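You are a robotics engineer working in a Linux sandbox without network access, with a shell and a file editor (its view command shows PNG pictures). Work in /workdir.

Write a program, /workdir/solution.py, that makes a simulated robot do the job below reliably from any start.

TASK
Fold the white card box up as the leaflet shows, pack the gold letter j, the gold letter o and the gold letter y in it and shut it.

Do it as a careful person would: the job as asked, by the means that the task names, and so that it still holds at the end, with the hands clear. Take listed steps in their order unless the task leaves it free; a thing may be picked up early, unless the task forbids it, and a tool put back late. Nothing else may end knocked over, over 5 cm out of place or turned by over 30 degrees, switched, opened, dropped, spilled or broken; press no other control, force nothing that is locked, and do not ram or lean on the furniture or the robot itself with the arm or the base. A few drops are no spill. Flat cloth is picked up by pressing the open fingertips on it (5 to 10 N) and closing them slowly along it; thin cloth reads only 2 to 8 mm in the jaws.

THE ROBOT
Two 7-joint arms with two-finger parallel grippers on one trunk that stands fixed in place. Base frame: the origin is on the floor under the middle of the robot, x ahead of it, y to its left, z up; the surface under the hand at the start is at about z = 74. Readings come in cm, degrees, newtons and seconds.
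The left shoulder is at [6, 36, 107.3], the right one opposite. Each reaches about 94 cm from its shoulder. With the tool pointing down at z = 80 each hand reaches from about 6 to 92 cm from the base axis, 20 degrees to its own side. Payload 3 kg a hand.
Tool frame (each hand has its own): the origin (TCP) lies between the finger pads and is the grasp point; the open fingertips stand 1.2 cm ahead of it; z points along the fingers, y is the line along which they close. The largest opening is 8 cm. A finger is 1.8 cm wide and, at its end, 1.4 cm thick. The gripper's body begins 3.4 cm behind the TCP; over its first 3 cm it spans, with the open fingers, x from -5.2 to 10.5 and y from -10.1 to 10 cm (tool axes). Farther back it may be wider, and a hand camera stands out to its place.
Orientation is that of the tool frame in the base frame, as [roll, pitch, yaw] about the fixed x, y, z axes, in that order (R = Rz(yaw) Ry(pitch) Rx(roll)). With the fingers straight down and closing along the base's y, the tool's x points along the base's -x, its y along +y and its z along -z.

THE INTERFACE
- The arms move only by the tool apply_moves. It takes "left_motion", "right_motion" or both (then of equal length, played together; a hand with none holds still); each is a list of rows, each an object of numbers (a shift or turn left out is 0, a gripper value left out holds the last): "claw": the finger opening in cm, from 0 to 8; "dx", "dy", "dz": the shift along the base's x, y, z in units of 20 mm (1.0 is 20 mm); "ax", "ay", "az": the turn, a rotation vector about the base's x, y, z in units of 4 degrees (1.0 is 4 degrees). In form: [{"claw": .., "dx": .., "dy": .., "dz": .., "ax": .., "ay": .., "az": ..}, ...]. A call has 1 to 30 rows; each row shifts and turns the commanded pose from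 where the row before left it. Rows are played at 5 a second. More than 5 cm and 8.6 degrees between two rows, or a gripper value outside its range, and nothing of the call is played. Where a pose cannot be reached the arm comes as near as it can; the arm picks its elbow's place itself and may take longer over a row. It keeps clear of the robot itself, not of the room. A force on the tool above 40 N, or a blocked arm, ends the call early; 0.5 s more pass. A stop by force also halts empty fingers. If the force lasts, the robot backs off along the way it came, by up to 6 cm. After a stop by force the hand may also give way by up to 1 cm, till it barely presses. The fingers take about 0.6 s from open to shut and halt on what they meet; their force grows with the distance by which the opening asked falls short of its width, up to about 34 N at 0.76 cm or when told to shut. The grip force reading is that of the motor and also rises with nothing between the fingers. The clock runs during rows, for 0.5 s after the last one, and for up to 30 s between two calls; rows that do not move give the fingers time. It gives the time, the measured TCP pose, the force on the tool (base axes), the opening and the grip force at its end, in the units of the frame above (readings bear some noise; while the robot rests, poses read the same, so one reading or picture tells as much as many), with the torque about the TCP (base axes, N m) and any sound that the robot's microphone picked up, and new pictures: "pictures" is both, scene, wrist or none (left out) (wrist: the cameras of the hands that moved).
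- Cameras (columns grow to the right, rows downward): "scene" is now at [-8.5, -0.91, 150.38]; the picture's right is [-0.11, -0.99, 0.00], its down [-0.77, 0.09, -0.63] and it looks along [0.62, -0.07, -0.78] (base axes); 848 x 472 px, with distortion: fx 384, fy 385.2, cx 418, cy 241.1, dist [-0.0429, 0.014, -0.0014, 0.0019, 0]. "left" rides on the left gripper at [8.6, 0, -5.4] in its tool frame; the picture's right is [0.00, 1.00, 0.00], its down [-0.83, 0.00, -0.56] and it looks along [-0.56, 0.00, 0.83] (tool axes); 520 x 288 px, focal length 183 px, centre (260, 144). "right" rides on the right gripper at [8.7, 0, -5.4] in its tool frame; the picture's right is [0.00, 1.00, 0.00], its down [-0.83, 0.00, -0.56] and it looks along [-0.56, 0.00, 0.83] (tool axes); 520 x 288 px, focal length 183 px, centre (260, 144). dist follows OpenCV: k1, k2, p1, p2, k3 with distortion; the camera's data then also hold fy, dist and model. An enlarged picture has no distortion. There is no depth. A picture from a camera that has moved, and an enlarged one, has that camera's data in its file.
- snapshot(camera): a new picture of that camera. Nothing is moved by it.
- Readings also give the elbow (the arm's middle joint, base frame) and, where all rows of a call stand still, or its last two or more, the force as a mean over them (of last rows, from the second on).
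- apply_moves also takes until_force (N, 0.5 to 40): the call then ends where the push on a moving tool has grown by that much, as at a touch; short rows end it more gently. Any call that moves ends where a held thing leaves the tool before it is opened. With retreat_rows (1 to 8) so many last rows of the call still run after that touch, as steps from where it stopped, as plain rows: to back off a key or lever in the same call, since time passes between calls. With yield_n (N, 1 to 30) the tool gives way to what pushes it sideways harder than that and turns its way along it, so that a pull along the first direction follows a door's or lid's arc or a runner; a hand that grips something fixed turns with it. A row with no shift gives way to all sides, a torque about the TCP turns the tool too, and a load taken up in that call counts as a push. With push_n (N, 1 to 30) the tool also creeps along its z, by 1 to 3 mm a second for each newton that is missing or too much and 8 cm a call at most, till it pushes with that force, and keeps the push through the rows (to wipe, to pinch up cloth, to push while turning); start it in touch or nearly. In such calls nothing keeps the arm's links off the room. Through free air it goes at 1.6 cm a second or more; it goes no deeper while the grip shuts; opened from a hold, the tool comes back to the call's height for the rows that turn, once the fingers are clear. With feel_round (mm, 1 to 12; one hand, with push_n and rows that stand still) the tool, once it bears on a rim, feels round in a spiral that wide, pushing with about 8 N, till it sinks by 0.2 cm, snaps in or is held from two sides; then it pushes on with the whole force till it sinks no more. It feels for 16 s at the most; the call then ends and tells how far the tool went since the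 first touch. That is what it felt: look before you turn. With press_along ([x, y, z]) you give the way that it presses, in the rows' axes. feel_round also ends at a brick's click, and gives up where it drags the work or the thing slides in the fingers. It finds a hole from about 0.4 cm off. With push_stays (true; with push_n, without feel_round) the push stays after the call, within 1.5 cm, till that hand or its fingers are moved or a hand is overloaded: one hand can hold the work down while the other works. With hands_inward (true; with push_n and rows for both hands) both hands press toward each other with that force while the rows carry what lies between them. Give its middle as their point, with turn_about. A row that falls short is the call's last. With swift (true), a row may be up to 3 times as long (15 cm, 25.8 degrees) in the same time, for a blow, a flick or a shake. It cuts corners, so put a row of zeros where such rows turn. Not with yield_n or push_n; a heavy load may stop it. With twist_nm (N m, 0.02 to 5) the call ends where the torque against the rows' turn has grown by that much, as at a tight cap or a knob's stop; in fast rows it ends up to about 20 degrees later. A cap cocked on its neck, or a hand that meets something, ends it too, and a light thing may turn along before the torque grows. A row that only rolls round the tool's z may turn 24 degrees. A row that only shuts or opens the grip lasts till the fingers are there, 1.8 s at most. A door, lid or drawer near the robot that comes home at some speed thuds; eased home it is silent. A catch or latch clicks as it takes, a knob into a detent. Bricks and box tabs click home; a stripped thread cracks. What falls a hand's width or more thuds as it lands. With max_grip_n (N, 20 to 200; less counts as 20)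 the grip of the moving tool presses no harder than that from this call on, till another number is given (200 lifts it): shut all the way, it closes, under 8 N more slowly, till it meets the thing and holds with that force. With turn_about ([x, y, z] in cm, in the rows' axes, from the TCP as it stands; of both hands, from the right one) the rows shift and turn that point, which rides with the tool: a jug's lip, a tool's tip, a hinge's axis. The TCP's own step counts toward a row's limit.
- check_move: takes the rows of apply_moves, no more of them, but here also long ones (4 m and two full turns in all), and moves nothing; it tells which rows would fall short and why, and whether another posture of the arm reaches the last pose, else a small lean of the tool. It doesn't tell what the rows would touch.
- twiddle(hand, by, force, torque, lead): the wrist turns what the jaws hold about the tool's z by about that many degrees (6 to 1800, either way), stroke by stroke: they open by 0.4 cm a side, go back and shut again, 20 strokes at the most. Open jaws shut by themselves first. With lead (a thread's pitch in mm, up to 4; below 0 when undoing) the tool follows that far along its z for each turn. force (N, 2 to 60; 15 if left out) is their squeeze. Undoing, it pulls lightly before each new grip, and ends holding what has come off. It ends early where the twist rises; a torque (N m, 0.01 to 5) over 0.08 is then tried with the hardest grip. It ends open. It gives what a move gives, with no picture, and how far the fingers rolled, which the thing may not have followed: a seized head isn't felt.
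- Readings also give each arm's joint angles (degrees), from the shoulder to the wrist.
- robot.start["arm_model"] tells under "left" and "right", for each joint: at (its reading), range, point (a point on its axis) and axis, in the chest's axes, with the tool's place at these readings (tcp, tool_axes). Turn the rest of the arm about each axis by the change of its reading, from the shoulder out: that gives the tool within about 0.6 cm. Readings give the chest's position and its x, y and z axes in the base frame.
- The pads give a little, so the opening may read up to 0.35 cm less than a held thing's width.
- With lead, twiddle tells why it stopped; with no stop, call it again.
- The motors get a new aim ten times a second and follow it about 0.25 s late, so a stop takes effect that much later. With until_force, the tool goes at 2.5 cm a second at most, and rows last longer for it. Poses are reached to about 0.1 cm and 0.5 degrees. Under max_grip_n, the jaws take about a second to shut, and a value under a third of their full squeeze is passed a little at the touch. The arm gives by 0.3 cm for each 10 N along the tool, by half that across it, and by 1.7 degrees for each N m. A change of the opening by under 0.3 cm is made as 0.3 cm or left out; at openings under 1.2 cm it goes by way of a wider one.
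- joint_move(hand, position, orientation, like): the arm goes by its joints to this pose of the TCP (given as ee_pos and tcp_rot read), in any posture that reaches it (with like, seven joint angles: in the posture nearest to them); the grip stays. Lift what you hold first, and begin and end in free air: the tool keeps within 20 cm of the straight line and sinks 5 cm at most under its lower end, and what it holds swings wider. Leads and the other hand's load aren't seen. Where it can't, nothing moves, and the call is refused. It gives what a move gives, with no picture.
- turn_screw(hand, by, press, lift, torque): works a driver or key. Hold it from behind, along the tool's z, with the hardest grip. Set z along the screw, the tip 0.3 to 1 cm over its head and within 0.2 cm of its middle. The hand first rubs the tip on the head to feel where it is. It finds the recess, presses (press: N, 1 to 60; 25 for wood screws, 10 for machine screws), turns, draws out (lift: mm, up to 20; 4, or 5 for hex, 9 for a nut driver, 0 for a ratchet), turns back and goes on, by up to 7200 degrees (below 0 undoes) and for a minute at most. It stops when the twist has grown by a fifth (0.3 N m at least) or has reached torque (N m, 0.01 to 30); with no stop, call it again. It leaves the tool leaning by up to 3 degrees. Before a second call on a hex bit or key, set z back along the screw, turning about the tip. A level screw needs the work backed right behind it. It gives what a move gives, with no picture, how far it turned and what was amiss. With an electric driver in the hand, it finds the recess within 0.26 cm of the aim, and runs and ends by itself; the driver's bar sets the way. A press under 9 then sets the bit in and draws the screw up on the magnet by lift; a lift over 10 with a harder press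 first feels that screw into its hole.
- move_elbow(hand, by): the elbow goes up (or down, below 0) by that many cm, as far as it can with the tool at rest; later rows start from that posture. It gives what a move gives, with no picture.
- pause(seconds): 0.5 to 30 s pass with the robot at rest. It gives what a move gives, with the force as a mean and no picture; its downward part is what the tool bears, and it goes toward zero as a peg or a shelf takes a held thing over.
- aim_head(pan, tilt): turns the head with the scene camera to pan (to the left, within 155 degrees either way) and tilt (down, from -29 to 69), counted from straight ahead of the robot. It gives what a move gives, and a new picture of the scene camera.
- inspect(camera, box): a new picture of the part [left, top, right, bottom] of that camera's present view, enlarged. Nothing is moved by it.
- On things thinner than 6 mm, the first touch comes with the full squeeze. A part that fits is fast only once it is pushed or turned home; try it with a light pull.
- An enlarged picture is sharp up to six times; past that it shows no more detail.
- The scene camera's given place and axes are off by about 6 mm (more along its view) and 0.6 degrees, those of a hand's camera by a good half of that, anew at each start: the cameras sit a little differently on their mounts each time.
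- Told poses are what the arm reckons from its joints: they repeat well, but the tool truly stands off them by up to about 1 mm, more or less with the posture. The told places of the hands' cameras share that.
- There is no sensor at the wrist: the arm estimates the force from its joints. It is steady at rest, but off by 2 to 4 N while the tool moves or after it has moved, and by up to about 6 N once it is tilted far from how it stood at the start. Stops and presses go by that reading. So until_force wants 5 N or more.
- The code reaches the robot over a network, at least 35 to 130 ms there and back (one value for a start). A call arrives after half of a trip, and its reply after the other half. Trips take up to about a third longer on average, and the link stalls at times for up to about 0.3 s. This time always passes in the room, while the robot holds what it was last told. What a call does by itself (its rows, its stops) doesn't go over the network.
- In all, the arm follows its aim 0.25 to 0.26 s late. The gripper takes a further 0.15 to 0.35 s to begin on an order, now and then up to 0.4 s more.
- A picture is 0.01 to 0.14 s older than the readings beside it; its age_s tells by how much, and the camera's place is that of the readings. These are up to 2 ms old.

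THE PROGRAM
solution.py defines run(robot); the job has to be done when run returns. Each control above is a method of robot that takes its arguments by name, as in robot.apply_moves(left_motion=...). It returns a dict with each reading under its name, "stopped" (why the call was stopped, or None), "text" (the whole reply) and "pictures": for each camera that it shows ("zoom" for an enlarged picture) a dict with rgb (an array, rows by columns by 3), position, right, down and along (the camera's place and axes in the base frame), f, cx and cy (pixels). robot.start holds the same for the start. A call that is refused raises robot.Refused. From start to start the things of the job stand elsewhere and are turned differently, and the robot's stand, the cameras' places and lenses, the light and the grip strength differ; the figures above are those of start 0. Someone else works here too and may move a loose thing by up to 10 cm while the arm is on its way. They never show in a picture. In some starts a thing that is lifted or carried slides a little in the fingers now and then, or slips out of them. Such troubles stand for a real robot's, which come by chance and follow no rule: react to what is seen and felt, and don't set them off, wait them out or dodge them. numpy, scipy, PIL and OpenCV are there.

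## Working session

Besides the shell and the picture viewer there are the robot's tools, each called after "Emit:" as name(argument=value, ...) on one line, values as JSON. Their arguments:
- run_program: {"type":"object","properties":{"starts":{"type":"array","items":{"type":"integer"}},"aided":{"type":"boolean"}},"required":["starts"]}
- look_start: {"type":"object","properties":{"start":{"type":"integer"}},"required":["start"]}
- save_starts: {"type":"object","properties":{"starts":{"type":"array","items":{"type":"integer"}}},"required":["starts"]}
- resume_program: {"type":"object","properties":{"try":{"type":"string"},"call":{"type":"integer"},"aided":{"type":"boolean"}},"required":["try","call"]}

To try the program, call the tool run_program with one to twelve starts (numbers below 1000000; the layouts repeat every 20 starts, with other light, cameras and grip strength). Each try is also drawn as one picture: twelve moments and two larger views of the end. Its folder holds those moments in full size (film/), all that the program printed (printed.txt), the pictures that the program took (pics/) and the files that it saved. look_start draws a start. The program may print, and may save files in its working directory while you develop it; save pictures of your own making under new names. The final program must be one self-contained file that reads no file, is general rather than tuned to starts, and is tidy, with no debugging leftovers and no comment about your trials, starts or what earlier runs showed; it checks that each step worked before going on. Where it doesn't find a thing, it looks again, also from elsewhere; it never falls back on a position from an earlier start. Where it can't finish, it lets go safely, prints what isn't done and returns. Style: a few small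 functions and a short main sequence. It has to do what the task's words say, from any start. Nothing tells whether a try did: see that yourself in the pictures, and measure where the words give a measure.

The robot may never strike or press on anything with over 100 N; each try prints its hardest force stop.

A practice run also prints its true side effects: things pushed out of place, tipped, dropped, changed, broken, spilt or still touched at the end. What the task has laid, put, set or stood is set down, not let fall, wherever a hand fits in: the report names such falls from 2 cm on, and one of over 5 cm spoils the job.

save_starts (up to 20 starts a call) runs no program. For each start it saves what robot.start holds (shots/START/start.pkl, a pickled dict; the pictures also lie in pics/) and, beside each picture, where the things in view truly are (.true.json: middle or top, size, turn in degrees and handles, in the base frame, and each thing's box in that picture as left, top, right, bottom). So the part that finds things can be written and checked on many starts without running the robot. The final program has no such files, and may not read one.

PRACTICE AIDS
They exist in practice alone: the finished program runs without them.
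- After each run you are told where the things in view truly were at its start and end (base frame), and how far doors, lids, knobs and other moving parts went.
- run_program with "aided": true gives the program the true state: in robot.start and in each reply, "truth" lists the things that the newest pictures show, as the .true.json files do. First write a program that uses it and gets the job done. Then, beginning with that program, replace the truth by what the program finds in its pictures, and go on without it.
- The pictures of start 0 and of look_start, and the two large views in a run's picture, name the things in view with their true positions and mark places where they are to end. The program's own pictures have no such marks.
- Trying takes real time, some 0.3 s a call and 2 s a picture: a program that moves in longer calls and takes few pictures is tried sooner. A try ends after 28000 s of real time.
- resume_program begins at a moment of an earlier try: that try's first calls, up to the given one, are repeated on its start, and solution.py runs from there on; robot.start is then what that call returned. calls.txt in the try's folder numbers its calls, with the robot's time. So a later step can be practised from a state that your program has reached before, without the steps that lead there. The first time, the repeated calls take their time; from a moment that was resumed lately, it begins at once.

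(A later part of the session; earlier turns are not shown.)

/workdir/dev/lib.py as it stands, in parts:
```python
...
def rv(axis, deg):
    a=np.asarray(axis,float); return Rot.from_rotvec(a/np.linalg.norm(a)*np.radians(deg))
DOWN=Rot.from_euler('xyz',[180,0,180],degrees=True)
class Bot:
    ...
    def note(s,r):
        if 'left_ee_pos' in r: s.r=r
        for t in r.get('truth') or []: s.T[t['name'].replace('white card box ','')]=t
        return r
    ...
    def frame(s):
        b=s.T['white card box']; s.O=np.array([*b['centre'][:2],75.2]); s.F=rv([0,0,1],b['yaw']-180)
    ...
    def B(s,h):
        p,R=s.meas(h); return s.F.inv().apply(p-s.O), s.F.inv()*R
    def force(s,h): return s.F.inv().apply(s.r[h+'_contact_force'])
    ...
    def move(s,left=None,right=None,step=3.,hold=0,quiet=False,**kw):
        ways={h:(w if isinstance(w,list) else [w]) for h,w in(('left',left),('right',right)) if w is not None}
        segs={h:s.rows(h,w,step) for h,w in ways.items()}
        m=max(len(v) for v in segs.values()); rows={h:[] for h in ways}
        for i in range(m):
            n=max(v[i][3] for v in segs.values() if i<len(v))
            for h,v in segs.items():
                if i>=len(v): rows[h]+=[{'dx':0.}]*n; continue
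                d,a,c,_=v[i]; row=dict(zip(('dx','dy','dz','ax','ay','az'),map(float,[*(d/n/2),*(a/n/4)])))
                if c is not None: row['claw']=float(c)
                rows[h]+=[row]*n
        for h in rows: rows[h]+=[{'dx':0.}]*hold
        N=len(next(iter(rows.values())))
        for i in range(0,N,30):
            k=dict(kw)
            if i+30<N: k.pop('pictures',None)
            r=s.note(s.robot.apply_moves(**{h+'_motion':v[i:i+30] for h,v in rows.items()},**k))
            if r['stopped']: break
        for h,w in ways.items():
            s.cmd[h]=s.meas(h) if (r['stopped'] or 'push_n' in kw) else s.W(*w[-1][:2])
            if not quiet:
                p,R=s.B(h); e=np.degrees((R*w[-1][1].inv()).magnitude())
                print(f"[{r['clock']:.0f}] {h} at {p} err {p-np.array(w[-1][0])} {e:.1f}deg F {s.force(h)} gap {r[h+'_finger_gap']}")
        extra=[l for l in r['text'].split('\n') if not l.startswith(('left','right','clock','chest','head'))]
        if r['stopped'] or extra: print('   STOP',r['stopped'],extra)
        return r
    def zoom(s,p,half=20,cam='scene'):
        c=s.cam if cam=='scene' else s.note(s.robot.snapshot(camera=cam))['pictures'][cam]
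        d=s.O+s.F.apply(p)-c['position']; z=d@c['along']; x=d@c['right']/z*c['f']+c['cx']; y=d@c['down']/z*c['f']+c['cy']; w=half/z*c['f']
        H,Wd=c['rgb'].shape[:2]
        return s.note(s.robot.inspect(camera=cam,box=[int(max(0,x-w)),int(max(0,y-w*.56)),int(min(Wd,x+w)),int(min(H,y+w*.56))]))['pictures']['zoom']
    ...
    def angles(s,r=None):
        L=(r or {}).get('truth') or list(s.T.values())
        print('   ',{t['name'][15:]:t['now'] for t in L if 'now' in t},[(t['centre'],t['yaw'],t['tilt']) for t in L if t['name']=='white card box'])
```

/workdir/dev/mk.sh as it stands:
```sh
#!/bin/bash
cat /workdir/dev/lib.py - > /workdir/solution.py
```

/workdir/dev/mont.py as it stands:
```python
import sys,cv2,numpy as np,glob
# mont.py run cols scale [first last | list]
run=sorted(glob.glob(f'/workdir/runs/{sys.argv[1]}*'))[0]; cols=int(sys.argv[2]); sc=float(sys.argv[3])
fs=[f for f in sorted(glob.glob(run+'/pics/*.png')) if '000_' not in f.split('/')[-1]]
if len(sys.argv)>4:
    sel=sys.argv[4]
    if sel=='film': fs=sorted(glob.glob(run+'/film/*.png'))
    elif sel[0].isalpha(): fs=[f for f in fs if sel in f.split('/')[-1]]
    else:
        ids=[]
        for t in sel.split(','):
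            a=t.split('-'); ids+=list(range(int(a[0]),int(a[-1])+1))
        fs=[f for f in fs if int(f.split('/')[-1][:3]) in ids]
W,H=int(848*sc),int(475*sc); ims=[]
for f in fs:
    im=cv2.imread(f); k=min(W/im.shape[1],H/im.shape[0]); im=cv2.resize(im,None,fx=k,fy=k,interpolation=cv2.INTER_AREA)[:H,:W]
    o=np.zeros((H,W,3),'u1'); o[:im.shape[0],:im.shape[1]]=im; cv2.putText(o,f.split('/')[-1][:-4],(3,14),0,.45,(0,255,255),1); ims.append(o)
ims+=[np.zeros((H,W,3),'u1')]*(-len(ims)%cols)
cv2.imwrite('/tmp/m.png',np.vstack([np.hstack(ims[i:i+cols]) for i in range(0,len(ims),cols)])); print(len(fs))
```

View /tmp/m.png

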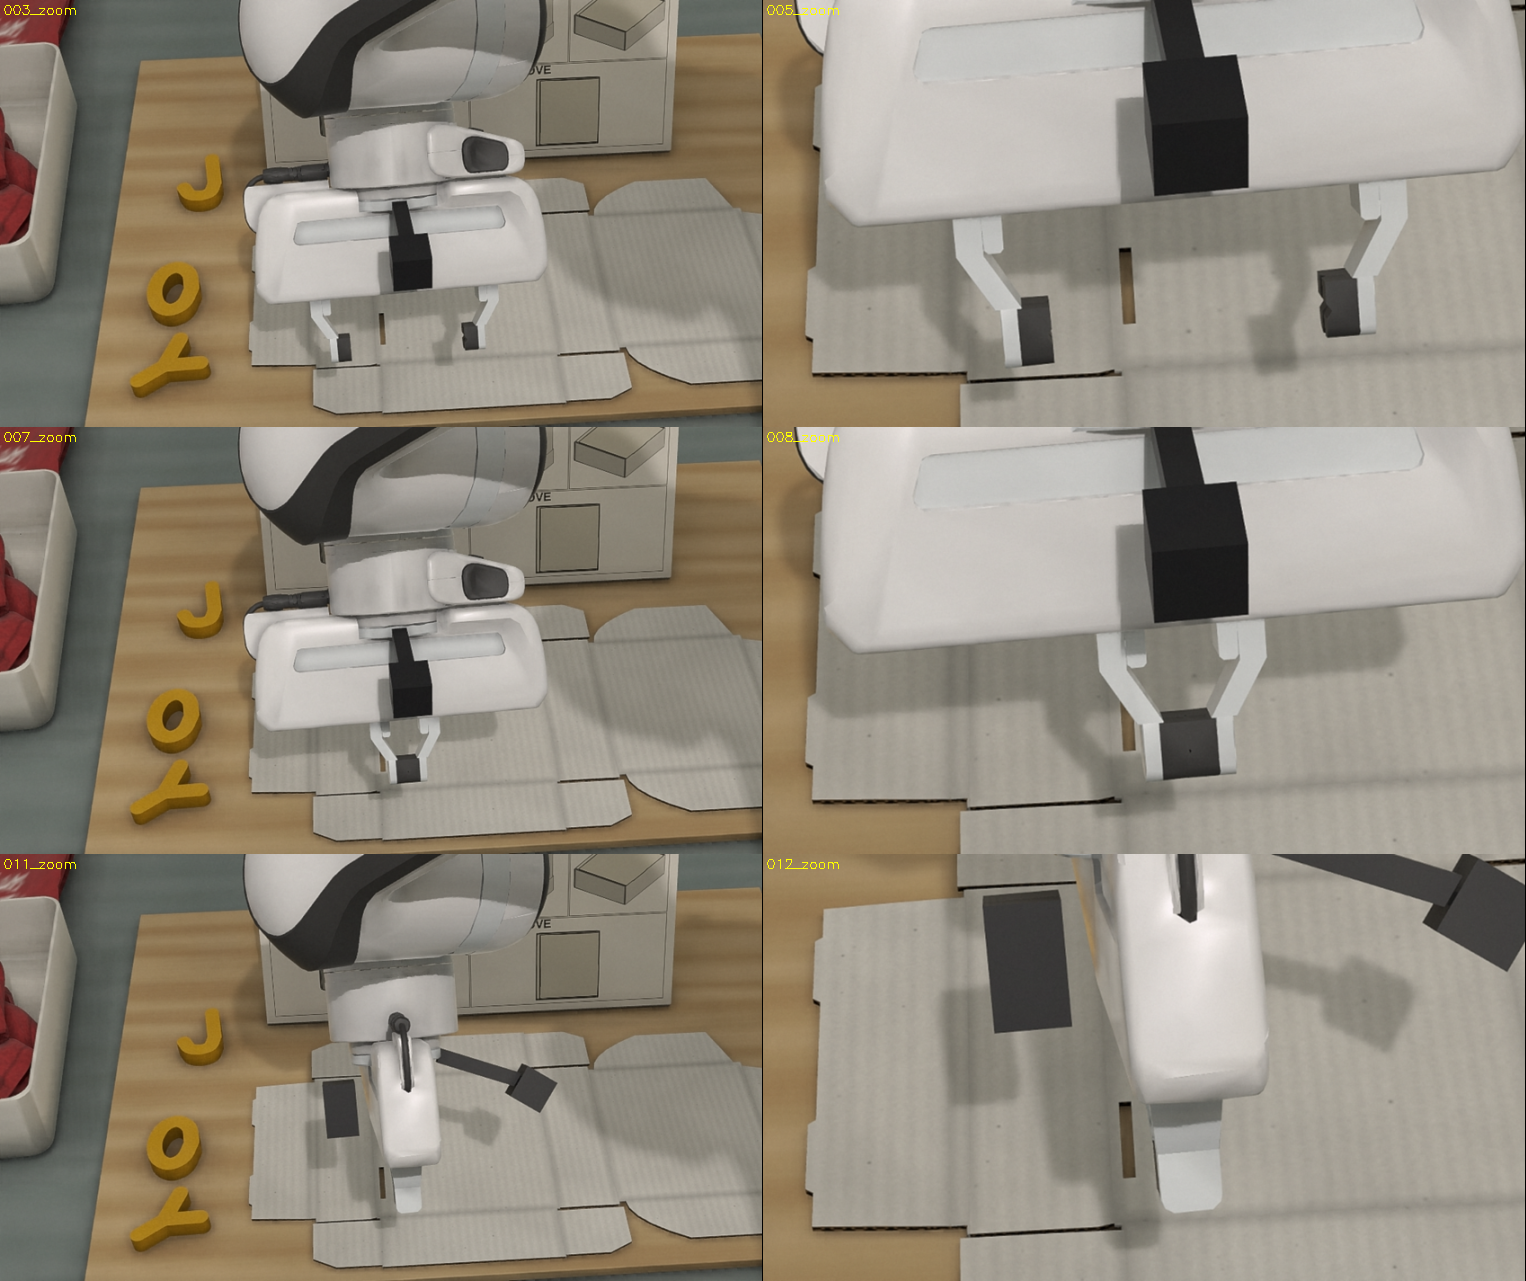

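```bash
cd /workdir
dev/mk.sh <<'E'
def run(robot):
    b=Bot(robot); b.frame()
    b.move(left=([5,2,12],DOWN,0),right=([-15.3,0,12],DOWN,0))
    b.move(left=([5,2,2.2],DOWN),right=([-15.3,0,2.2],DOWN))
    b.move(left=([5,2,0.5],DOWN),until_force=6,step=.3)
    b.move(left=b.B('left'),push_n=10,push_stays=True,hold=5)
    b.move(right=([-15.3,0,0.5],DOWN),until_force=6,step=.2)
    z=b.B('right')[0][2]
    b.move(right=([-15.3,0,1.28],DOWN),hold=3)
    b.move(right=([-14.0,0,1.28],DOWN),until_force=6,step=.1)
    b.angles(b.note(robot.inspect(camera='scene',box=[360,170,570,290])))
    u=b.B('right')[0][0]
    for a in (10,20,35,50,70):
        t=np.radians(a)
        b.move(right=([u+5.35*(1-np.cos(t))+.1,0,1.28+5.35*np.sin(t)*(1 if a<40 else .8)],DOWN),step=.3,hold=2)
        print(b.force('left'))
        b.angles(b.note(robot.inspect(camera='scene',box=[360,170,570,290])))
E
```

```text
(no output)
```

Emit:
run_program(starts=[0], aided=true)

```text
start 0: the program ran to its end; ended at 24 s after 18 calls; force stops 0; side effects: letter box is still touched; picture: runs/005_start0/film.png
truly, at the start (base frame, cm): white card box middle [56.5, -11.9, 75.3], turned 177.0 degrees; gold letter j middle [72.7, 12.4, 76.0], turned -86.0 degrees; white card box inside top [56.5, -12.1, 75.5], turned 177.0 degrees; gold letter o middle [58.1, 14.6, 76.0], turned -97.0 degrees; gold letter y middle [49.2, 15.1, 76.0], turned -148.0 degrees; white card box right side middle [45.2, -11.4, 75.3], turned to -0.0 degrees (shut 90.0, open 0.0); white card box right back ear middle [44.7, -22.1, 75.3], turned to 0.0 degrees (shut 90.0, open 0.0); white card box back wall middle [56.0, -22.7, 75.3], turned to -0.0 degrees (shut 90.0, open 0.0); red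 t-shirt middle [76.0, 37.5, 77.6], its own corners (two of the hem, then the upper outer ends) [[75.6, 45.4, 74.5], [76.4, 38.2, 74.5], [66.2, 32.6, 74.5], [83.7, 43.0, 74.5]], the middle of its top edge [73.7, 29.1, 74.9], 20% lying open; shirt basket middle [75.1, 37.8, 78.0], turned -180.0 degrees; white card box right front ear middle [45.7, -0.6, 75.3], turned to -0.0 degrees (shut 90.0, open 0.0); white card box right lid wing middle [45.3, -32.9, 75.3], turned to 0.0 degrees (shut 90.0, open 0.0); white card box front wall middle [57.0, -1.1, 75.3], turned to -0.0 degrees (shut 90.0, open 0.0); white card box lid middle [55.5, -33.0, 75.3], turned to 0.0 degrees (shut 90.0, open 0.0); white card box left side middle [67.8, -12.5, 75.3], turned to -0.0 degrees (shut 90.0, open 0.0); packing board middle [67.2, -15.1, 74.6], turned -93.0 degrees
truly, at the end (base frame, cm): white card box middle [56.6, -12.0, 75.3], turned 177.0 degrees; gold letter j middle [72.7, 12.4, 76.0], turned -86.0 degrees; white card box inside top [56.6, -12.2, 75.5], turned 177.0 degrees; gold letter o middle [58.1, 14.6, 76.0], turned -97.0 degrees; gold letter y middle [49.2, 15.1, 76.0], turned -148.0 degrees; white card box right side middle [45.3, -11.5, 75.3], turned to 0.0 degrees (shut 90.0, open 0.0); white card box left side middle [67.9, -12.6, 75.3], turned to 0.0 degrees (shut 90.0, open 0.0); packing board middle [67.2, -15.1, 74.6], turned -93.0 degrees; white card box front wall middle [57.2, -1.2, 75.3], turned to 0.0 degrees (shut 90.0, open 0.0); white card box left front ear middle [68.5, -1.8, 75.3], turned to 0.0 degrees (shut 90.0, open 0.0); white card box right front ear middle [45.9, -0.7, 75.3], turned to -0.0 degrees (shut 90.0, open 0.0); white card box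 right back ear middle [44.8, -22.2, 75.4], turned to 0.0 degrees (shut 90.0, open 0.0); white card box wall top middle [57.3, 1.8, 75.3], turned to -0.0 degrees (shut 90.0, open 0.0); white card box back wall middle [56.1, -22.8, 75.3], turned to 0.0 degrees (shut 90.0, open 0.0); white card box left back ear middle [67.4, -23.3, 75.3], turned to 0.0 degrees (shut 90.0, open 0.0); white card box inner wall middle [57.5, 4.7, 75.4], turned to -0.0 degrees (shut 90.0, open 0.0)
truly, parts that move: white card box right side turns from 90 (shut) to 0 (open) degrees: -0 at the start, -0 to -0 on the way, 0 at the end; white card box right back ear turns from 90 (shut) to 0 (open) degrees: 0 at the start, 0 to 0 on the way, 0 at the end; white card box back wall turns from 90 (shut) to 0 (open) degrees: -0 at the start, -0 to -0 on the way, 0 at the end; white card box right front ear turns from 90 (shut) to 0 (open) degrees: -0 at the start, -0 to -0 on the way, -0 at the end; white card box right lid wing turns from 90 (shut) to 0 (open) degrees: 0 at the start, 0 to 0 on the way, 0 at the end; white card box front wall turns from 90 (shut) to 0 (open) degrees: -0 at the start, -0 to -0 on the way, 0 at the end; white card box lid turns from 90 (shut) to 0 (open) degrees: 0 at the start, 0 to 0 on the way, 0 at the end; white card box left side turns from 90 (shut) to 0 (open) degrees: -0 at the start, -0 to -0 on the way, 0 at the end
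5 ] gap 0.0
[14] right at [-15.05   0.02   1.29] err [-1.05  0.02  0.01] 0.4deg F [-3.15  0.94  2.8 ] gap 0.0
   STOP stopped in row 4 (right hand): the force on the tool changed by as much as was asked; the commanded pose now lies on the row's line, as far along as the tool got ["stopped in row 4 (right hand): the force on the tool changed by as much as was asked; the commanded pose now lies on the row's line, as far along as the tool got"]
    {'right side': 0.0, 'left side': 0.0, 'front wall': 0.0, 'left front ear': 0.0, 'right front ear': -0.0, 'right back ear': 0.0, 'wall top': -0.0, 'back wall': 0.0, 'left back ear': 0.0, 'inner wall': -0.0} [([56.6, -12.0, 75.3], 177.0, 0)]
[16] right at [-14.89  -0.05   2.17] err [-0.02 -0.05 -0.04] 0.4deg F [-1.68  1.51  0.2 ] gap 0.0
[-4.18 -0.42 10.2 ]
    {'right side': 0.0, 'left side': 0.0, 'front wall': 0.0, 'left front ear': 0.0, 'right front ear': -0.0, 'right back ear': 0.0, 'wall top': -0.0, 'back wall': 0.0, 'left back ear': 0.0, 'inner wall': -0.0} [([56.6, -12.0, 75.3], 177.0, 0)]
[18] right at [-14.89  -0.05   2.16] err [-0.26 -0.05 -0.95] 0.3deg F [-1.58  1.42  0.2 ] gap 0.0
[-4.18 -0.52 10.2 ]
    {'right side': 0.0, 'left side': 0.0, 'front wall': 0.0, 'left front ear': 0.0, 'right front ear': -0.0, 'right back ear': 0.0, 'wall top': -0.0, 'back wall': 0.0, 'left back ear': 0.0, 'inner wall': -0.0} [([56.6, -12.0, 75.3], 177.0, 0)]
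[20] right at [-14.89  -0.05   2.16] err [-0.9  -0.05 -2.19] 0.3deg F [-1.48  1.52  0.1 ] gap 0.0
[-3.97 -0.61 10.2 ]
    {'right side': 0.0, 'left side': 0.0, 'front wall': 0.0, 'left front ear': 0.0, 'right front ear': -0.0, 'right back ear': 0.0, 'wall top': -0.0, 'back wall': 0.0, 'left back ear': 0.0, 'inner wall': -0.0} [([56.6, -12.0, 75.3], 177.0, 0)]
[22] right at [-14.89  -0.05   2.16] err [-1.85 -0.05 -2.4 ] 0.3deg F [-1.48  1.52  0.1 ] gap 0.0
[-3.97 -0.61 10.2 ]
    {'right side': 0.0, 'left side': 0.0, 'front wall': 0.0, 'left front ear': 0.0, 'right front ear': -0.0, 'right back ear': 0.0, 'wall top': -0.0, 'back wall': 0.0, 'left back ear': 0.0, 'inner wall': -0.0} [([56.6, -12.0, 75.3], 177.0, 0)]
[24] right at [-14.89  -0.05   2.16] err [-3.46 -0.05 -3.14] 0.3deg F [-1.48  1.42  0.2 ] gap 0.0
[-3.87 -0.7  10.  ]
    {'right side': 0.0, 'left side': 0.0, 'front wall': 0.0, 'left front ear': 0.0, 'right front ear': -0.0, 'right back ear': 0.0, 'wall top': -0.0, 'back wall': 0.0, 'left back ear': 0.0, 'inner wall': -0.0} [([56.6, -12.0, 75.3], 177.0, 0)]
```

```bash
cd /workdir; cut -c1-420 runs/005*/printed.txt | head -20; python3 dev/mont.py 005 4 0.5 film
```

```text
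[5] left at [ 4.97  1.99 12.03] err [-0.03 -0.01  0.03] 0.2deg F [-1.5   0.02 -0.3 ] gap 0.0
[5] right at [-15.22   0.02  11.95] err [ 0.08  0.02 -0.05] 0.5deg F [-1.43  0.63  1.9 ] gap 0.0
[6] left at [4.92 1.94 2.32] err [-0.08 -0.06  0.12] 0.2deg F [-2.72 -1.54 -0.3 ] gap 0.0
[6] right at [-15.26   0.09   2.2 ] err [0.04 0.09 0.  ] 0.4deg F [-2.4   1.88  0.8 ] gap 0.0
[8] left at [4.95 1.98 1.5 ] err [-0.05 -0.02  1.  ] 0.2deg F [-3.04 -1.16 -1.3 ] gap 0.0
   STOP stopped in row 5 (left hand): the force on the tool changed by as much as was asked; the commanded pose now lies on the row's line, as far along as the tool got ["stopped in row 5 (left hand): the force on the tool changed by as much as was asked; the commanded pose now lies on the row's line, as far along as the tool got"]
[10] left at [5.05 1.92 1.51] err [ 0.09 -0.07  0.01] 0.2deg F [-4.5  -0.14 10.4 ] gap 0.0
[12] right at [-15.28   0.1    1.29] err [0.02 0.1  0.79] 0.3deg F [-1.66  1.01 -0.4 ] gap 0.0
   STOP stopped in row 8 (right hand): the force on the tool changed by as much as was asked; the commanded pose now lies on the row's line, as far along as the tool got ["stopped in row 8 (right hand): the force on the tool changed by as much as was asked; the commanded pose now lies on the row's line, as far along as the tool got"]
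[13] right at [-15.29   0.01   1.31] err [0.01 0.01 0.03] 0.3deg F [-1.14  0.74  0.5 ] gap 0.0
[14] right at [-15.05   0.02   1.29] err [-1.05  0.02  0.01] 0.4deg F [-3.15  0.94  2.8 ] gap 0.0
   STOP stopped in row 4 (right hand): the force on the tool changed by as much as was asked; the commanded pose now lies on the row's line, as far along as the tool got ["stopped in row 4 (right hand): the force on the tool changed by as much as was asked; the commanded pose now lies on the row's line, as far along as the tool got"]
    {'right side': 0.0, 'left side': 0.0, 'front wall': 0.0, 'left front ear': 0.0, 'right front ear': -0.0, 'right back ear': 0.0, 'wall top': -0.0, 'back wall': 0.0, 'left back ear': 0.0, 'inner wall': -0.0} [([56.6, -12.0, 75.3], 177.0, 0)]
[16] right at [-14.89  -0.05   2.17] err [-0.02 -0.05 -0.04] 0.4deg F [-1.68  1.51  0.2 ] gap 0.0
[-4.18 -0.42 10.2 ]
    {'right side': 0.0, 'left side': 0.0, 'front wall': 0.0, 'left front ear': 0.0, 'right front ear': -0.0, 'right back ear': 0.0, 'wall top': -0.0, 'back wall': 0.0, 'left back ear': 0.0, 'inner wall': -0.0} [([56.6, -12.0, 75.3], 177.0, 0)]
[18] right at [-14.89  -0.05   2.16] err [-0.26 -0.05 -0.95] 0.3deg F [-1.58  1.42  0.2 ] gap 0.0
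[-4.18 -0.52 10.2 ]
    {'right side': 0.0, 'left side': 0.0, 'front wall': 0.0, 'left front ear': 0.0, 'right front ear': -0.0, 'right back ear': 0.0, 'wall top': -0.0, 'back wall': 0.0, 'left back ear': 0.0, 'inner wall': -0.0} [([56.6, -12.0, 75.3], 177.0, 0)]
[20] right at [-14.89  -0.05   2.16] err [-0.9  -0.05 -2.19] 0.3deg F [-1.48  1.52  0.1 ] gap 0.0
12
```

View /tmp/m.png

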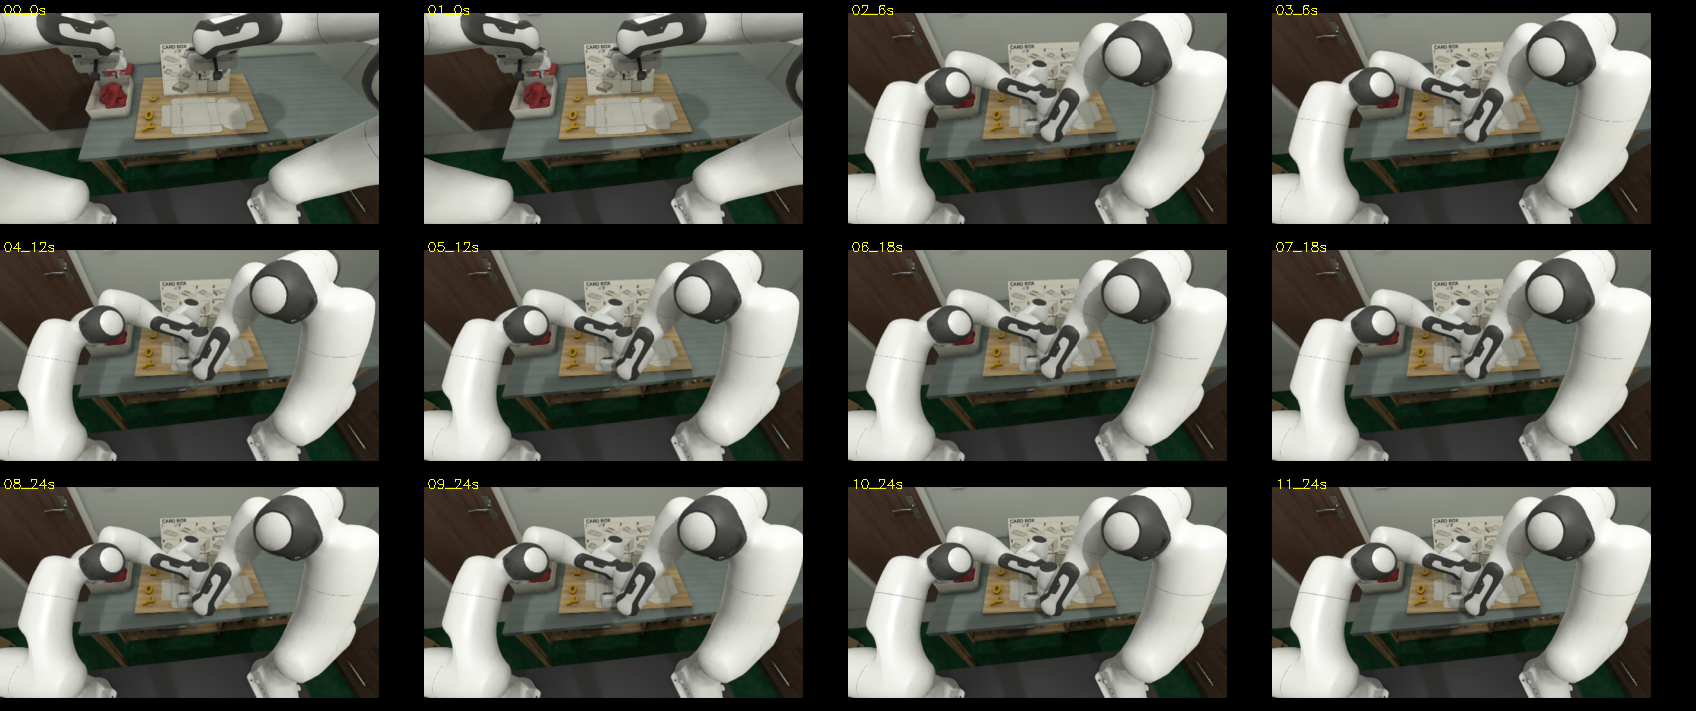

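```bash
cd /workdir; python3 - <<'E'
s=open('dev/lib.py').read()
s=s.replace("""if not l.startswith(('left','right','clock','chest','head'))]""","""if not l.startswith(('left_','right_','clock','chest','head','left joints allow','right joints allow','stopped in row'))]""")
s=s.replace("print('   STOP',r['stopped'],extra)","print('   STOP',(r['stopped'] or '')[:70],[e[:260] for e in extra])")
s=s.replace("""print('   ',{t['name'][15:]:t['now'] for t in L if 'now' in t},""","""print('   ',' '.join(f"{''.join(w[0] for w in t['name'][15:].split()) if t['name'][15:]!='lid' else 'lid'}={t['now']:.0f}" for t in sorted(L,key=lambda t:t['name']) if 'now' in t),""")
s+='''    def look(s,half=30,at=(0,-3,0)):
        s.T={k:v for k,v in s.T.items() if 'now' not in v}
        s.zoom(np.array(at,float),half); s.angles()
    def wrist(s,h):
        r=s.note(s.robot.snapshot(camera=h)); s.angles(r)
X,Y,Z=np.eye(3)
def ori(yaw=0,lu=0,lv=0):
    """hand pointing down, turned by yaw, wrist leaning toward +u by lu and toward +v by lv"""
    return rv(X,-lv)*rv(Y,lu)*rv(Z,yaw)*DOWN
def tip(p,R,off=(0,0,1.2)): return np.array(p,float)-R.apply(off)
'''
open('dev/lib.py','w').write(s)
E
dev/mk.sh <<'E'
def run(robot):
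    b=Bot(robot); b.frame()
    RL=ori(0,10,20); RR=ori(0,-5,0)
    b.move(left=([3,5,12],RL,0),right=([-15.6,-2,12],RR,0))
    b.move(left=([3,5,2.5],RL),right=([-15.6,-2,2.2],RR))
    b.move(left=([3,5,0.5],RL),until_force=6,step=.3)
    b.move(left=b.B('left'),push_n=10,push_stays=True,hold=5)
    b.move(right=([-15.6,-2,0.5],RR),until_force=6,step=.2)
    z=b.B('right')[0][2]+.08
    b.move(right=([-15.6,-2,z],RR),hold=3)
    b.move(right=([-14.0,-2,z],RR),until_force=6,step=.1)
    b.wrist('left')
    u=b.B('right')[0][0]
    for a in (10,20,35,50,70):
        t=np.radians(a)
        b.move(right=([u+5.35*(1-np.cos(t))+.1,-2,z+5.35*np.sin(t)*(1 if a<40 else .8)],RR),step=.3,hold=2)
        print(b.force('left'))
        b.wrist('left');b.wrist('right')
E
```

```text
(no output)
```

Emit:
run_program(starts=[0], aided=true)

```text
start 0: the program ran to its end; ended at 26 s after 23 calls; force stops 0; side effects: letter box is still touched; picture: runs/006_start0/film.png
truly, at the start (base frame, cm): white card box middle [56.5, -11.9, 75.3], turned 177.0 degrees; gold letter j middle [72.7, 12.4, 76.0], turned -86.0 degrees; white card box inside top [56.5, -12.1, 75.5], turned 177.0 degrees; gold letter o middle [58.1, 14.6, 76.0], turned -97.0 degrees; gold letter y middle [49.2, 15.1, 76.0], turned -148.0 degrees; white card box right side middle [45.2, -11.4, 75.3], turned to -0.0 degrees (shut 90.0, open 0.0); white card box right back ear middle [44.7, -22.1, 75.3], turned to 0.0 degrees (shut 90.0, open 0.0); white card box back wall middle [56.0, -22.7, 75.3], turned to -0.0 degrees (shut 90.0, open 0.0); red t-shirt middle [76.0, 37.5, 77.6], its own corners (two of the hem, then the upper outer ends) [[75.6, 45.4, 74.5], [76.4,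 38.2, 74.5], [66.2, 32.6, 74.5], [83.7, 43.0, 74.5]], the middle of its top edge [73.7, 29.1, 74.9], 20% lying open; shirt basket middle [75.1, 37.8, 78.0], turned -180.0 degrees; white card box right front ear middle [45.7, -0.6, 75.3], turned to -0.0 degrees (shut 90.0, open 0.0); white card box right lid wing middle [45.3, -32.9, 75.3], turned to 0.0 degrees (shut 90.0, open 0.0); white card box front wall middle [57.0, -1.1, 75.3], turned to -0.0 degrees (shut 90.0, open 0.0); white card box lid middle [55.5, -33.0, 75.3], turned to 0.0 degrees (shut 90.0, open 0.0); white card box left side middle [67.8, -12.5, 75.3], turned to -0.0 degrees (shut 90.0, open 0.0); packing board middle [67.2, -15.1, 74.6], turned -93.0 degrees
truly, at the end (base frame, cm): white card box middle [56.9, -12.3, 75.3], turned 179.0 degrees; gold letter j middle [72.7, 12.4, 76.0], turned -86.0 degrees; white card box inside top [56.9, -12.4, 75.5], turned 179.0 degrees; gold letter o middle [58.1, 14.6, 76.0], turned -97.0 degrees; gold letter y middle [49.2, 15.1, 76.0], turned -148.0 degrees; white card box right side middle [45.6, -12.1, 75.4], turned to 1.0 degrees (shut 90.0, open 0.0); white card box front wall middle [57.1, -1.4, 75.3], turned to 0.0 degrees (shut 90.0, open 0.0); white card box wall top middle [57.1, 1.6, 75.4], turned to -0.0 degrees (shut 90.0, open 0.0); white card box left side middle [68.2, -12.4, 75.3], turned to 0.0 degrees (shut 90.0, open 0.0); white card box left front ear middle [68.4, -1.6, 75.4], turned to 0.0 degrees (shut 90.0, open 0.0); white card box right back ear middle [45.5, -22.9, 75.4], turned to 0.0 degrees (shut 90.0, open 0.0); packing board middle [67.2, -15.1, 74.6], turned -93.0 degrees; white card box inner wall middle [57.1,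 4.5, 75.4], turned to -0.0 degrees (shut 90.0, open 0.0); white card box right front ear middle [45.8, -1.4, 75.4], turned to 0.0 degrees (shut 90.0, open 0.0); white card box back wall middle [56.8, -23.1, 75.3], turned to 0.0 degrees (shut 90.0, open 0.0); white card box left back ear middle [68.1, -23.1, 75.4], turned to 0.0 degrees (shut 90.0, open 0.0)
truly, parts that move: white card box right side turns from 90 (shut) to 0 (open) degrees: -0 at the start, -0 to 1 on the way, 1 at the end; white card box right back ear turns from 90 (shut) to 0 (open) degrees: 0 at the start, 0 to 0 on the way, 0 at the end; white card box back wall turns from 90 (shut) to 0 (open) degrees: -0 at the start, -0 to -0 on the way, 0 at the end; white card box right front ear turns from 90 (shut) to 0 (open) degrees: -0 at the start, -0 to -0 on the way, 0 at the end; white card box right lid wing turns from 90 (shut) to 0 (open) degrees: 0 at the start, 0 to 0 on the way, 0 at the end; white card box front wall turns from 90 (shut) to 0 (open) degrees: -0 at the start, -0 to -0 on the way, 0 at the end; white card box lid turns from 90 (shut) to 0 (open) degrees: 0 at the start, 0 to 0 on the way, 0 at the end; white card box left side turns from 90 (shut) to 0 (open) degrees: -0 at the start, -0 to -0 on the way, 0 at the end
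48] err [-0.06  0.   -0.02] 0.1deg F [-1.38 -0.37  0.1 ] gap 0.0
[5] right at [-15.55  -1.96   2.19] err [ 0.05  0.04 -0.01] 0.2deg F [-0.25  0.89  1.1 ] gap 0.0
[6] left at [2.99 4.98 1.95] err [-0.01 -0.02  1.45] 0.2deg F [-2.79 -0.25  3.6 ] gap 0.0
   STOP stopped in row 4 (left hand): the force on the tool changed by as much []
[8] left at [3.01 4.92 1.8 ] err [ 0.01 -0.06 -0.15] 0.2deg F [-4.75  2.66 10.9 ] gap 0.0
[10] right at [-15.63  -1.98   1.24] err [-0.03  0.02  0.74] 0.1deg F [-3.24  0.63  2.8 ] gap 0.0
   STOP stopped in row 8 (right hand): the force on the tool changed by as muc []
[12] right at [-15.53  -1.99   1.34] err [0.07 0.01 0.02] 0.1deg F [-2.25  2.79  0.7 ] gap 0.0
[15] right at [-14.38  -2.09   1.33] err [-0.38 -0.09  0.01] 0.3deg F [-2.53  0.57  1.  ] gap 0.0
   STOP stopped in row 16 (right hand): the force on the tool changed by as mu []
    bw=0 fw=0 iw=-0 lbe=0 lfe=0 ls=0 rbe=0 rfe=0 rs=0 wt=-0 [([56.9, -12.2, 75.3], 179.0, 0)]
[17] right at [-14.15  -1.95   2.24] err [ 0.05  0.05 -0.01] 0.4deg F [-1.97  1.3  -0.2 ] gap 0.0
[-1.49  1.72 11.2 ]
    bw=0 fw=0 iw=-0 lbe=0 lfe=0 ls=0 rbe=0 rfe=0 rs=1 wt=-0 [([56.9, -12.2, 75.3], 179.0, 0)]
    bw=0 fw=0 iw=-0 lbe=0 lfe=0 ls=0 rbe=0 rfe=0 rs=1 wt=-0 [([56.9, -12.2, 75.3], 179.0, 0)]
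[19] right at [-13.89  -1.92   3.09] err [ 0.07  0.08 -0.06] 0.4deg F [-0.87  1.26  1.2 ] gap 0.0
[-1.38  1.53 11.2 ]
    bw=0 fw=0 iw=-0 lbe=0 lfe=0 ls=0 rbe=0 rfe=0 rs=1 wt=-0 [([56.9, -12.2, 75.3], 179.0, 0)]
    bw=0 fw=0 iw=-0 lbe=0 lfe=0 ls=0 rbe=0 rfe=0 rs=1 wt=-0 [([56.9, -12.2, 75.3], 179.0, 0)]
[21] right at [-13.31  -1.93   4.41] err [0.01 0.07 0.02] 0.4deg F [-1.81  0.11  0.8 ] gap 0.0
[-1.38  1.53 11.2 ]
    bw=0 fw=0 iw=-0 lbe=0 lfe=0 ls=0 rbe=0 rfe=0 rs=1 wt=-0 [([56.9, -12.3, 75.3], 179.0, 0)]
    bw=0 fw=0 iw=-0 lbe=0 lfe=0 ls=0 rbe=0 rfe=0 rs=1 wt=-0 [([56.9, -12.3, 75.3], 179.0, 0)]
[23] right at [-12.33  -1.91   4.55] err [ 0.04  0.09 -0.05] 0.3deg F [-2.04  0.79  0.3 ] gap 0.0
[-1.58  1.42 11.  ]
    bw=0 fw=0 iw=-0 lbe=0 lfe=0 ls=0 rbe=0 rfe=0 rs=1 wt=-0 [([56.9, -12.3, 75.3], 179.0, 0)]
    bw=0 fw=0 iw=-0 lbe=0 lfe=0 ls=0 rbe=0 rfe=0 rs=1 wt=-0 [([56.9, -12.3, 75.3], 179.0, 0)]
[26] right at [-10.68  -1.88   5.28] err [ 0.08  0.12 -0.06] 0.3deg F [-0.65  0.87  0.9 ] gap 0.0
[-1.57  1.32 11.  ]
    bw=0 fw=0 iw=-0 lbe=0 lfe=0 ls=0 rbe=0 rfe=0 rs=1 wt=-0 [([56.9, -12.3, 75.3], 179.0, 0)]
    bw=0 fw=0 iw=-0 lbe=0 lfe=0 ls=0 rbe=0 rfe=0 rs=1 wt=-0 [([56.9, -12.3, 75.3], 179.0, 0)]
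```

```bash
cd /workdir; dev/mk.sh <<'E'
def run(robot):
    b=Bot(robot); b.frame()
    RL=ori(0,10,20); RR=ori(0,-5,0)
    b.move(left=([3,1.5,12],RL,0),right=([-15.6,0,12],RR,0),quiet=True)
    b.move(left=([3,1.5,2.5],RL),right=([-15.6,0,2.2],RR),quiet=True)
    b.move(left=([3,1.5,0.5],RL),until_force=6,step=.3,quiet=True)
    b.move(left=b.B('left'),push_n=15,push_stays=True,hold=5)
    z=1.38
    b.move(right=([-15.6,1,z],RR),hold=3)
    for u in (-15.1,-14.9,-14.75,-14.6):
        b.move(right=([u,1,z],RR),hold=3,step=.1); print(b.force('left'))
    b.wrist('left')
    for a in (3,10,20,35,50,70):
        t=np.radians(a)
        b.move(right=([u+5.35*(1-np.cos(t))+.1,1,z+5.35*np.sin(t)*(1 if a<40 else .8)],RR),step=.3,hold=2)
        print(b.force('left'))
        b.wrist('right')
E
```

```text
(no output)
```

Emit:
run_program(starts=[0], aided=true)

```text
start 0: the program ran to its end; ended at 28 s after 22 calls; force stops 0; side effects: box board is still touched; letter box is still touched; picture: runs/007_start0/film.png
truly, at the start (base frame, cm): white card box middle [56.5, -11.9, 75.3], turned 177.0 degrees; gold letter j middle [72.7, 12.4, 76.0], turned -86.0 degrees; white card box inside top [56.5, -12.1, 75.5], turned 177.0 degrees; gold letter o middle [58.1, 14.6, 76.0], turned -97.0 degrees; gold letter y middle [49.2, 15.1, 76.0], turned -148.0 degrees; white card box right side middle [45.2, -11.4, 75.3], turned to -0.0 degrees (shut 90.0, open 0.0); white card box right back ear middle [44.7, -22.1, 75.3], turned to 0.0 degrees (shut 90.0, open 0.0); white card box back wall middle [56.0, -22.7, 75.3], turned to -0.0 degrees (shut 90.0, open 0.0); red t-shirt middle [76.0, 37.5, 77.6], its own corners (two of the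 hem, then the upper outer ends) [[75.6, 45.4, 74.5], [76.4, 38.2, 74.5], [66.2, 32.6, 74.5], [83.7, 43.0, 74.5]], the middle of its top edge [73.7, 29.1, 74.9], 20% lying open; shirt basket middle [75.1, 37.8, 78.0], turned -180.0 degrees; white card box right front ear middle [45.7, -0.6, 75.3], turned to -0.0 degrees (shut 90.0, open 0.0); white card box right lid wing middle [45.3, -32.9, 75.3], turned to 0.0 degrees (shut 90.0, open 0.0); white card box front wall middle [57.0, -1.1, 75.3], turned to -0.0 degrees (shut 90.0, open 0.0); white card box lid middle [55.5, -33.0, 75.3], turned to 0.0 degrees (shut 90.0, open 0.0); white card box left side middle [67.8, -12.5, 75.3], turned to -0.0 degrees (shut 90.0, open 0.0); packing board middle [67.2, -15.1, 74.6], turned -93.0 degrees
truly, at the end (base frame, cm): white card box middle [56.6, -12.1, 75.3], turned 177.0 degrees; gold letter j middle [72.7, 12.4, 76.0], turned -86.0 degrees; white card box inside top [56.6, -12.3, 75.5], turned 177.0 degrees; gold letter o middle [58.1, 14.5, 76.0], turned -97.0 degrees; gold letter y middle [49.2, 15.1, 76.0], turned -148.0 degrees; white card box right side middle [45.3, -11.5, 75.4], turned to 0.3 degrees (shut 90.0, open 0.0); white card box left side middle [67.9, -12.7, 75.4], turned to 0.0 degrees (shut 90.0, open 0.0); packing board middle [67.2, -15.1, 74.6], turned -93.0 degrees; white card box front wall middle [57.1, -1.3, 75.3], turned to 0.0 degrees (shut 90.0, open 0.0); white card box right front ear middle [45.8, -0.8, 75.4], turned to -0.0 degrees (shut 90.0, open 0.0); white card box left front ear middle [68.4, -1.9, 75.4], turned to 0.0 degrees (shut 90.0, open 0.0); white card box back wall middle [56.0, -22.9, 75.3], turned to 0.0 degrees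 (shut 90.0, open 0.0); white card box right back ear middle [44.8, -22.3, 75.4], turned to 0.0 degrees (shut 90.0, open 0.0); white card box wall top middle [57.2, 1.7, 75.3], turned to -0.0 degrees (shut 90.0, open 0.0); white card box left back ear middle [67.3, -23.4, 75.4], turned to 0.0 degrees (shut 90.0, open 0.0); white card box inner wall middle [57.4, 4.6, 75.4], turned to -0.0 degrees (shut 90.0, open 0.0)
truly, parts that move: white card box right side turns from 90 (shut) to 0 (open) degrees: -0 at the start, -0 to 0.3 on the way, 0.3 at the end; white card box right back ear turns from 90 (shut) to 0 (open) degrees: 0 at the start, 0 to 0.1 on the way, 0 at the end; white card box back wall turns from 90 (shut) to 0 (open) degrees: -0 at the start, -0 to -0 on the way, 0 at the end; white card box right front ear turns from 90 (shut) to 0 (open) degrees: -0 at the start, -0 to -0 on the way, -0 at the end; white card box right lid wing turns from 90 (shut) to 0 (open) degrees: 0 at the start, 0 to 0 on the way, 0 at the end; white card box front wall turns from 90 (shut) to 0 (open) degrees: -0 at the start, -0 to -0 on the way, 0 at the end; white card box lid turns from 90 (shut) to 0 (open) degrees: 0 at the start, 0 to 0 on the way, 0 at the end; white card box left side turns from 90 (shut) to 0 (open) degrees: -0 at the start, -0 to -0 on the way, 0 at the end
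   STOP stopped in row 5 (left hand): the force on the tool changed by as much []
[8] left at [3.14 1.32 1.71] err [-0.01 -0.1  -0.25] 0.6deg F [-2.14  6.5  13.8 ] gap 0.0
[10] right at [-15.59   1.03   1.45] err [0.01 0.03 0.07] 0.2deg F [-2.19 -0.31  0.2 ] gap 0.0
[12] right at [-15.11   1.02   1.42] err [-0.01  0.02  0.04] 0.2deg F [-1.27  1.34  0.3 ] gap 0.0
[-2.4   5.68 15.6 ]
[14] right at [-14.95   1.04   1.46] err [-0.05  0.04  0.08] 0.2deg F [-3.06  1.04  0.4 ] gap 0.0
[-2.29  5.39 15.5 ]
[15] right at [-14.82   1.02   1.41] err [-0.07  0.02  0.03] 0.3deg F [-3.24  0.73  0.1 ] gap 0.0
[-2.07  5.2  15.4 ]
[17] right at [-14.81   1.02   1.39] err [-0.21  0.02  0.01] 0.4deg F [-6.25  0.77  0.2 ] gap 0.0
[-1.75  4.81 15.2 ]
    bw=0 fw=0 iw=-0 lbe=0 lfe=0 ls=0 rbe=0 rfe=-0 rs=0 wt=-0 [([56.6, -12.1, 75.3], 177.0, 0)]
[18] right at [-14.48   1.06   1.71] err [0.02 0.06 0.05] 0.2deg F [-2.51  2.07 -0.1 ] gap 0.0
[-1.94  4.6  15.3 ]
    bw=0 fw=0 iw=-0 lbe=0 lfe=0 ls=0 rbe=0 rfe=-0 rs=0 wt=-0 [([56.6, -12.1, 75.3], 177.0, 0)]
[20] right at [-14.46   1.05   2.34] err [-0.04  0.05  0.03] 0.2deg F [-0.97  1.35 -0.1 ] gap 0.0
[-1.83  4.41 15.3 ]
    bw=0 fw=0 iw=-0 lbe=0 lfe=0 ls=0 rbe=0 rfe=-0 rs=0 wt=-0 [([56.6, -12.1, 75.3], 177.0, 0)]
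[22] right at [-14.21   1.06   3.25] err [-0.04  0.06  0.04] 0.2deg F [-0.19  1.69  0.1 ] gap 0.0
[-1.63  4.42 15.1 ]
    bw=0 fw=0 iw=-0 lbe=0 lfe=0 ls=0 rbe=0 rfe=-0 rs=0 wt=-0 [([56.6, -12.1, 75.3], 177.0, 0)]
[24] right at [-13.53   1.03   4.52] err [-0.    0.03  0.07] 0.2deg F [-1.06  1.05  0.8 ] gap 0.0
[-1.62  4.12 15.2 ]
    bw=0 fw=0 iw=-0 lbe=0 lfe=0 ls=0 rbe=0 rfe=-0 rs=0 wt=-0 [([56.6, -12.1, 75.3], 177.0, 0)]
[26] right at [-12.64   1.03   4.72] err [-0.05  0.03  0.06] 0.2deg F [-1.82  0.41  0.4 ] gap 0.0
[-1.61  4.02 15.1 ]
    bw=0 fw=0 iw=-0 lbe=0 lfe=0 ls=0 rbe=0 rfe=-0 rs=0 wt=-0 [([56.6, -12.1, 75.3], 177.0, 0)]
[28] right at [-12.48   1.04   4.82] err [-1.5   0.04 -0.58] 0.2deg F [-1.46  1.03 -0.7 ] gap 0.0
[-1.51  3.93 15.1 ]
    bw=0 fw=0 iw=-0 lbe=0 lfe=0 ls=0 rbe=0 rfe=-0 rs=0 wt=-0 [([56.6, -12.1, 75.3], 177.0, 0)]
```

```bash
cd /workdir; dev/mk.sh <<'E'
def run(robot):
    b=Bot(robot); b.frame()
    # tool y along u ; yaw 90: tool y -> -u, camera toward -v
    def pose(A,th,gap,yaw=90):
        R=ori(yaw,-th,0); s=1 if yaw==90 else -1
        return tip(A,R,(0,-s*gap/2,1.2)),R,gap
    b.move(left=([-2,28,20],ori(90)),right=pose([-6.4,0,8],2,8),quiet=True)
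    b.move(right=pose([-6.4,0,1.2],2,8),quiet=True)
    b.move(right=pose([-6.4,0,-1],2,8),until_force=8,step=.2)
    z=b.B('right')[0][2]-1.2+.14
    print(z)
    b.move(right=pose([-6.4,0,z-.15],2,8),hold=3)
    b.move(right=pose([-6.4,0,z-.15],2,7.4),hold=6,step=.05); print(b.r['right_grasp_force'],b.r['right_moment'])
    b.look(15,(-8,0,0))
    for th,g in ((5,7.4),(9,7.1),(14,6.8),(19,6.5)):
        b.move(right=pose([-6.4,0,z-.15],th,g),hold=5,step=.05); print(b.r['right_grasp_force'],b.r['right_moment'])
        b.wrist('right')
    b.move(right=pose([-6.4,0,z-.15],th,8),hold=5,step=.05)
    b.wrist('right')
    b.move(right=pose([-7.4,0,10],th,8),hold=5)
    b.wrist('right')
E
```

```text
(no output)
```

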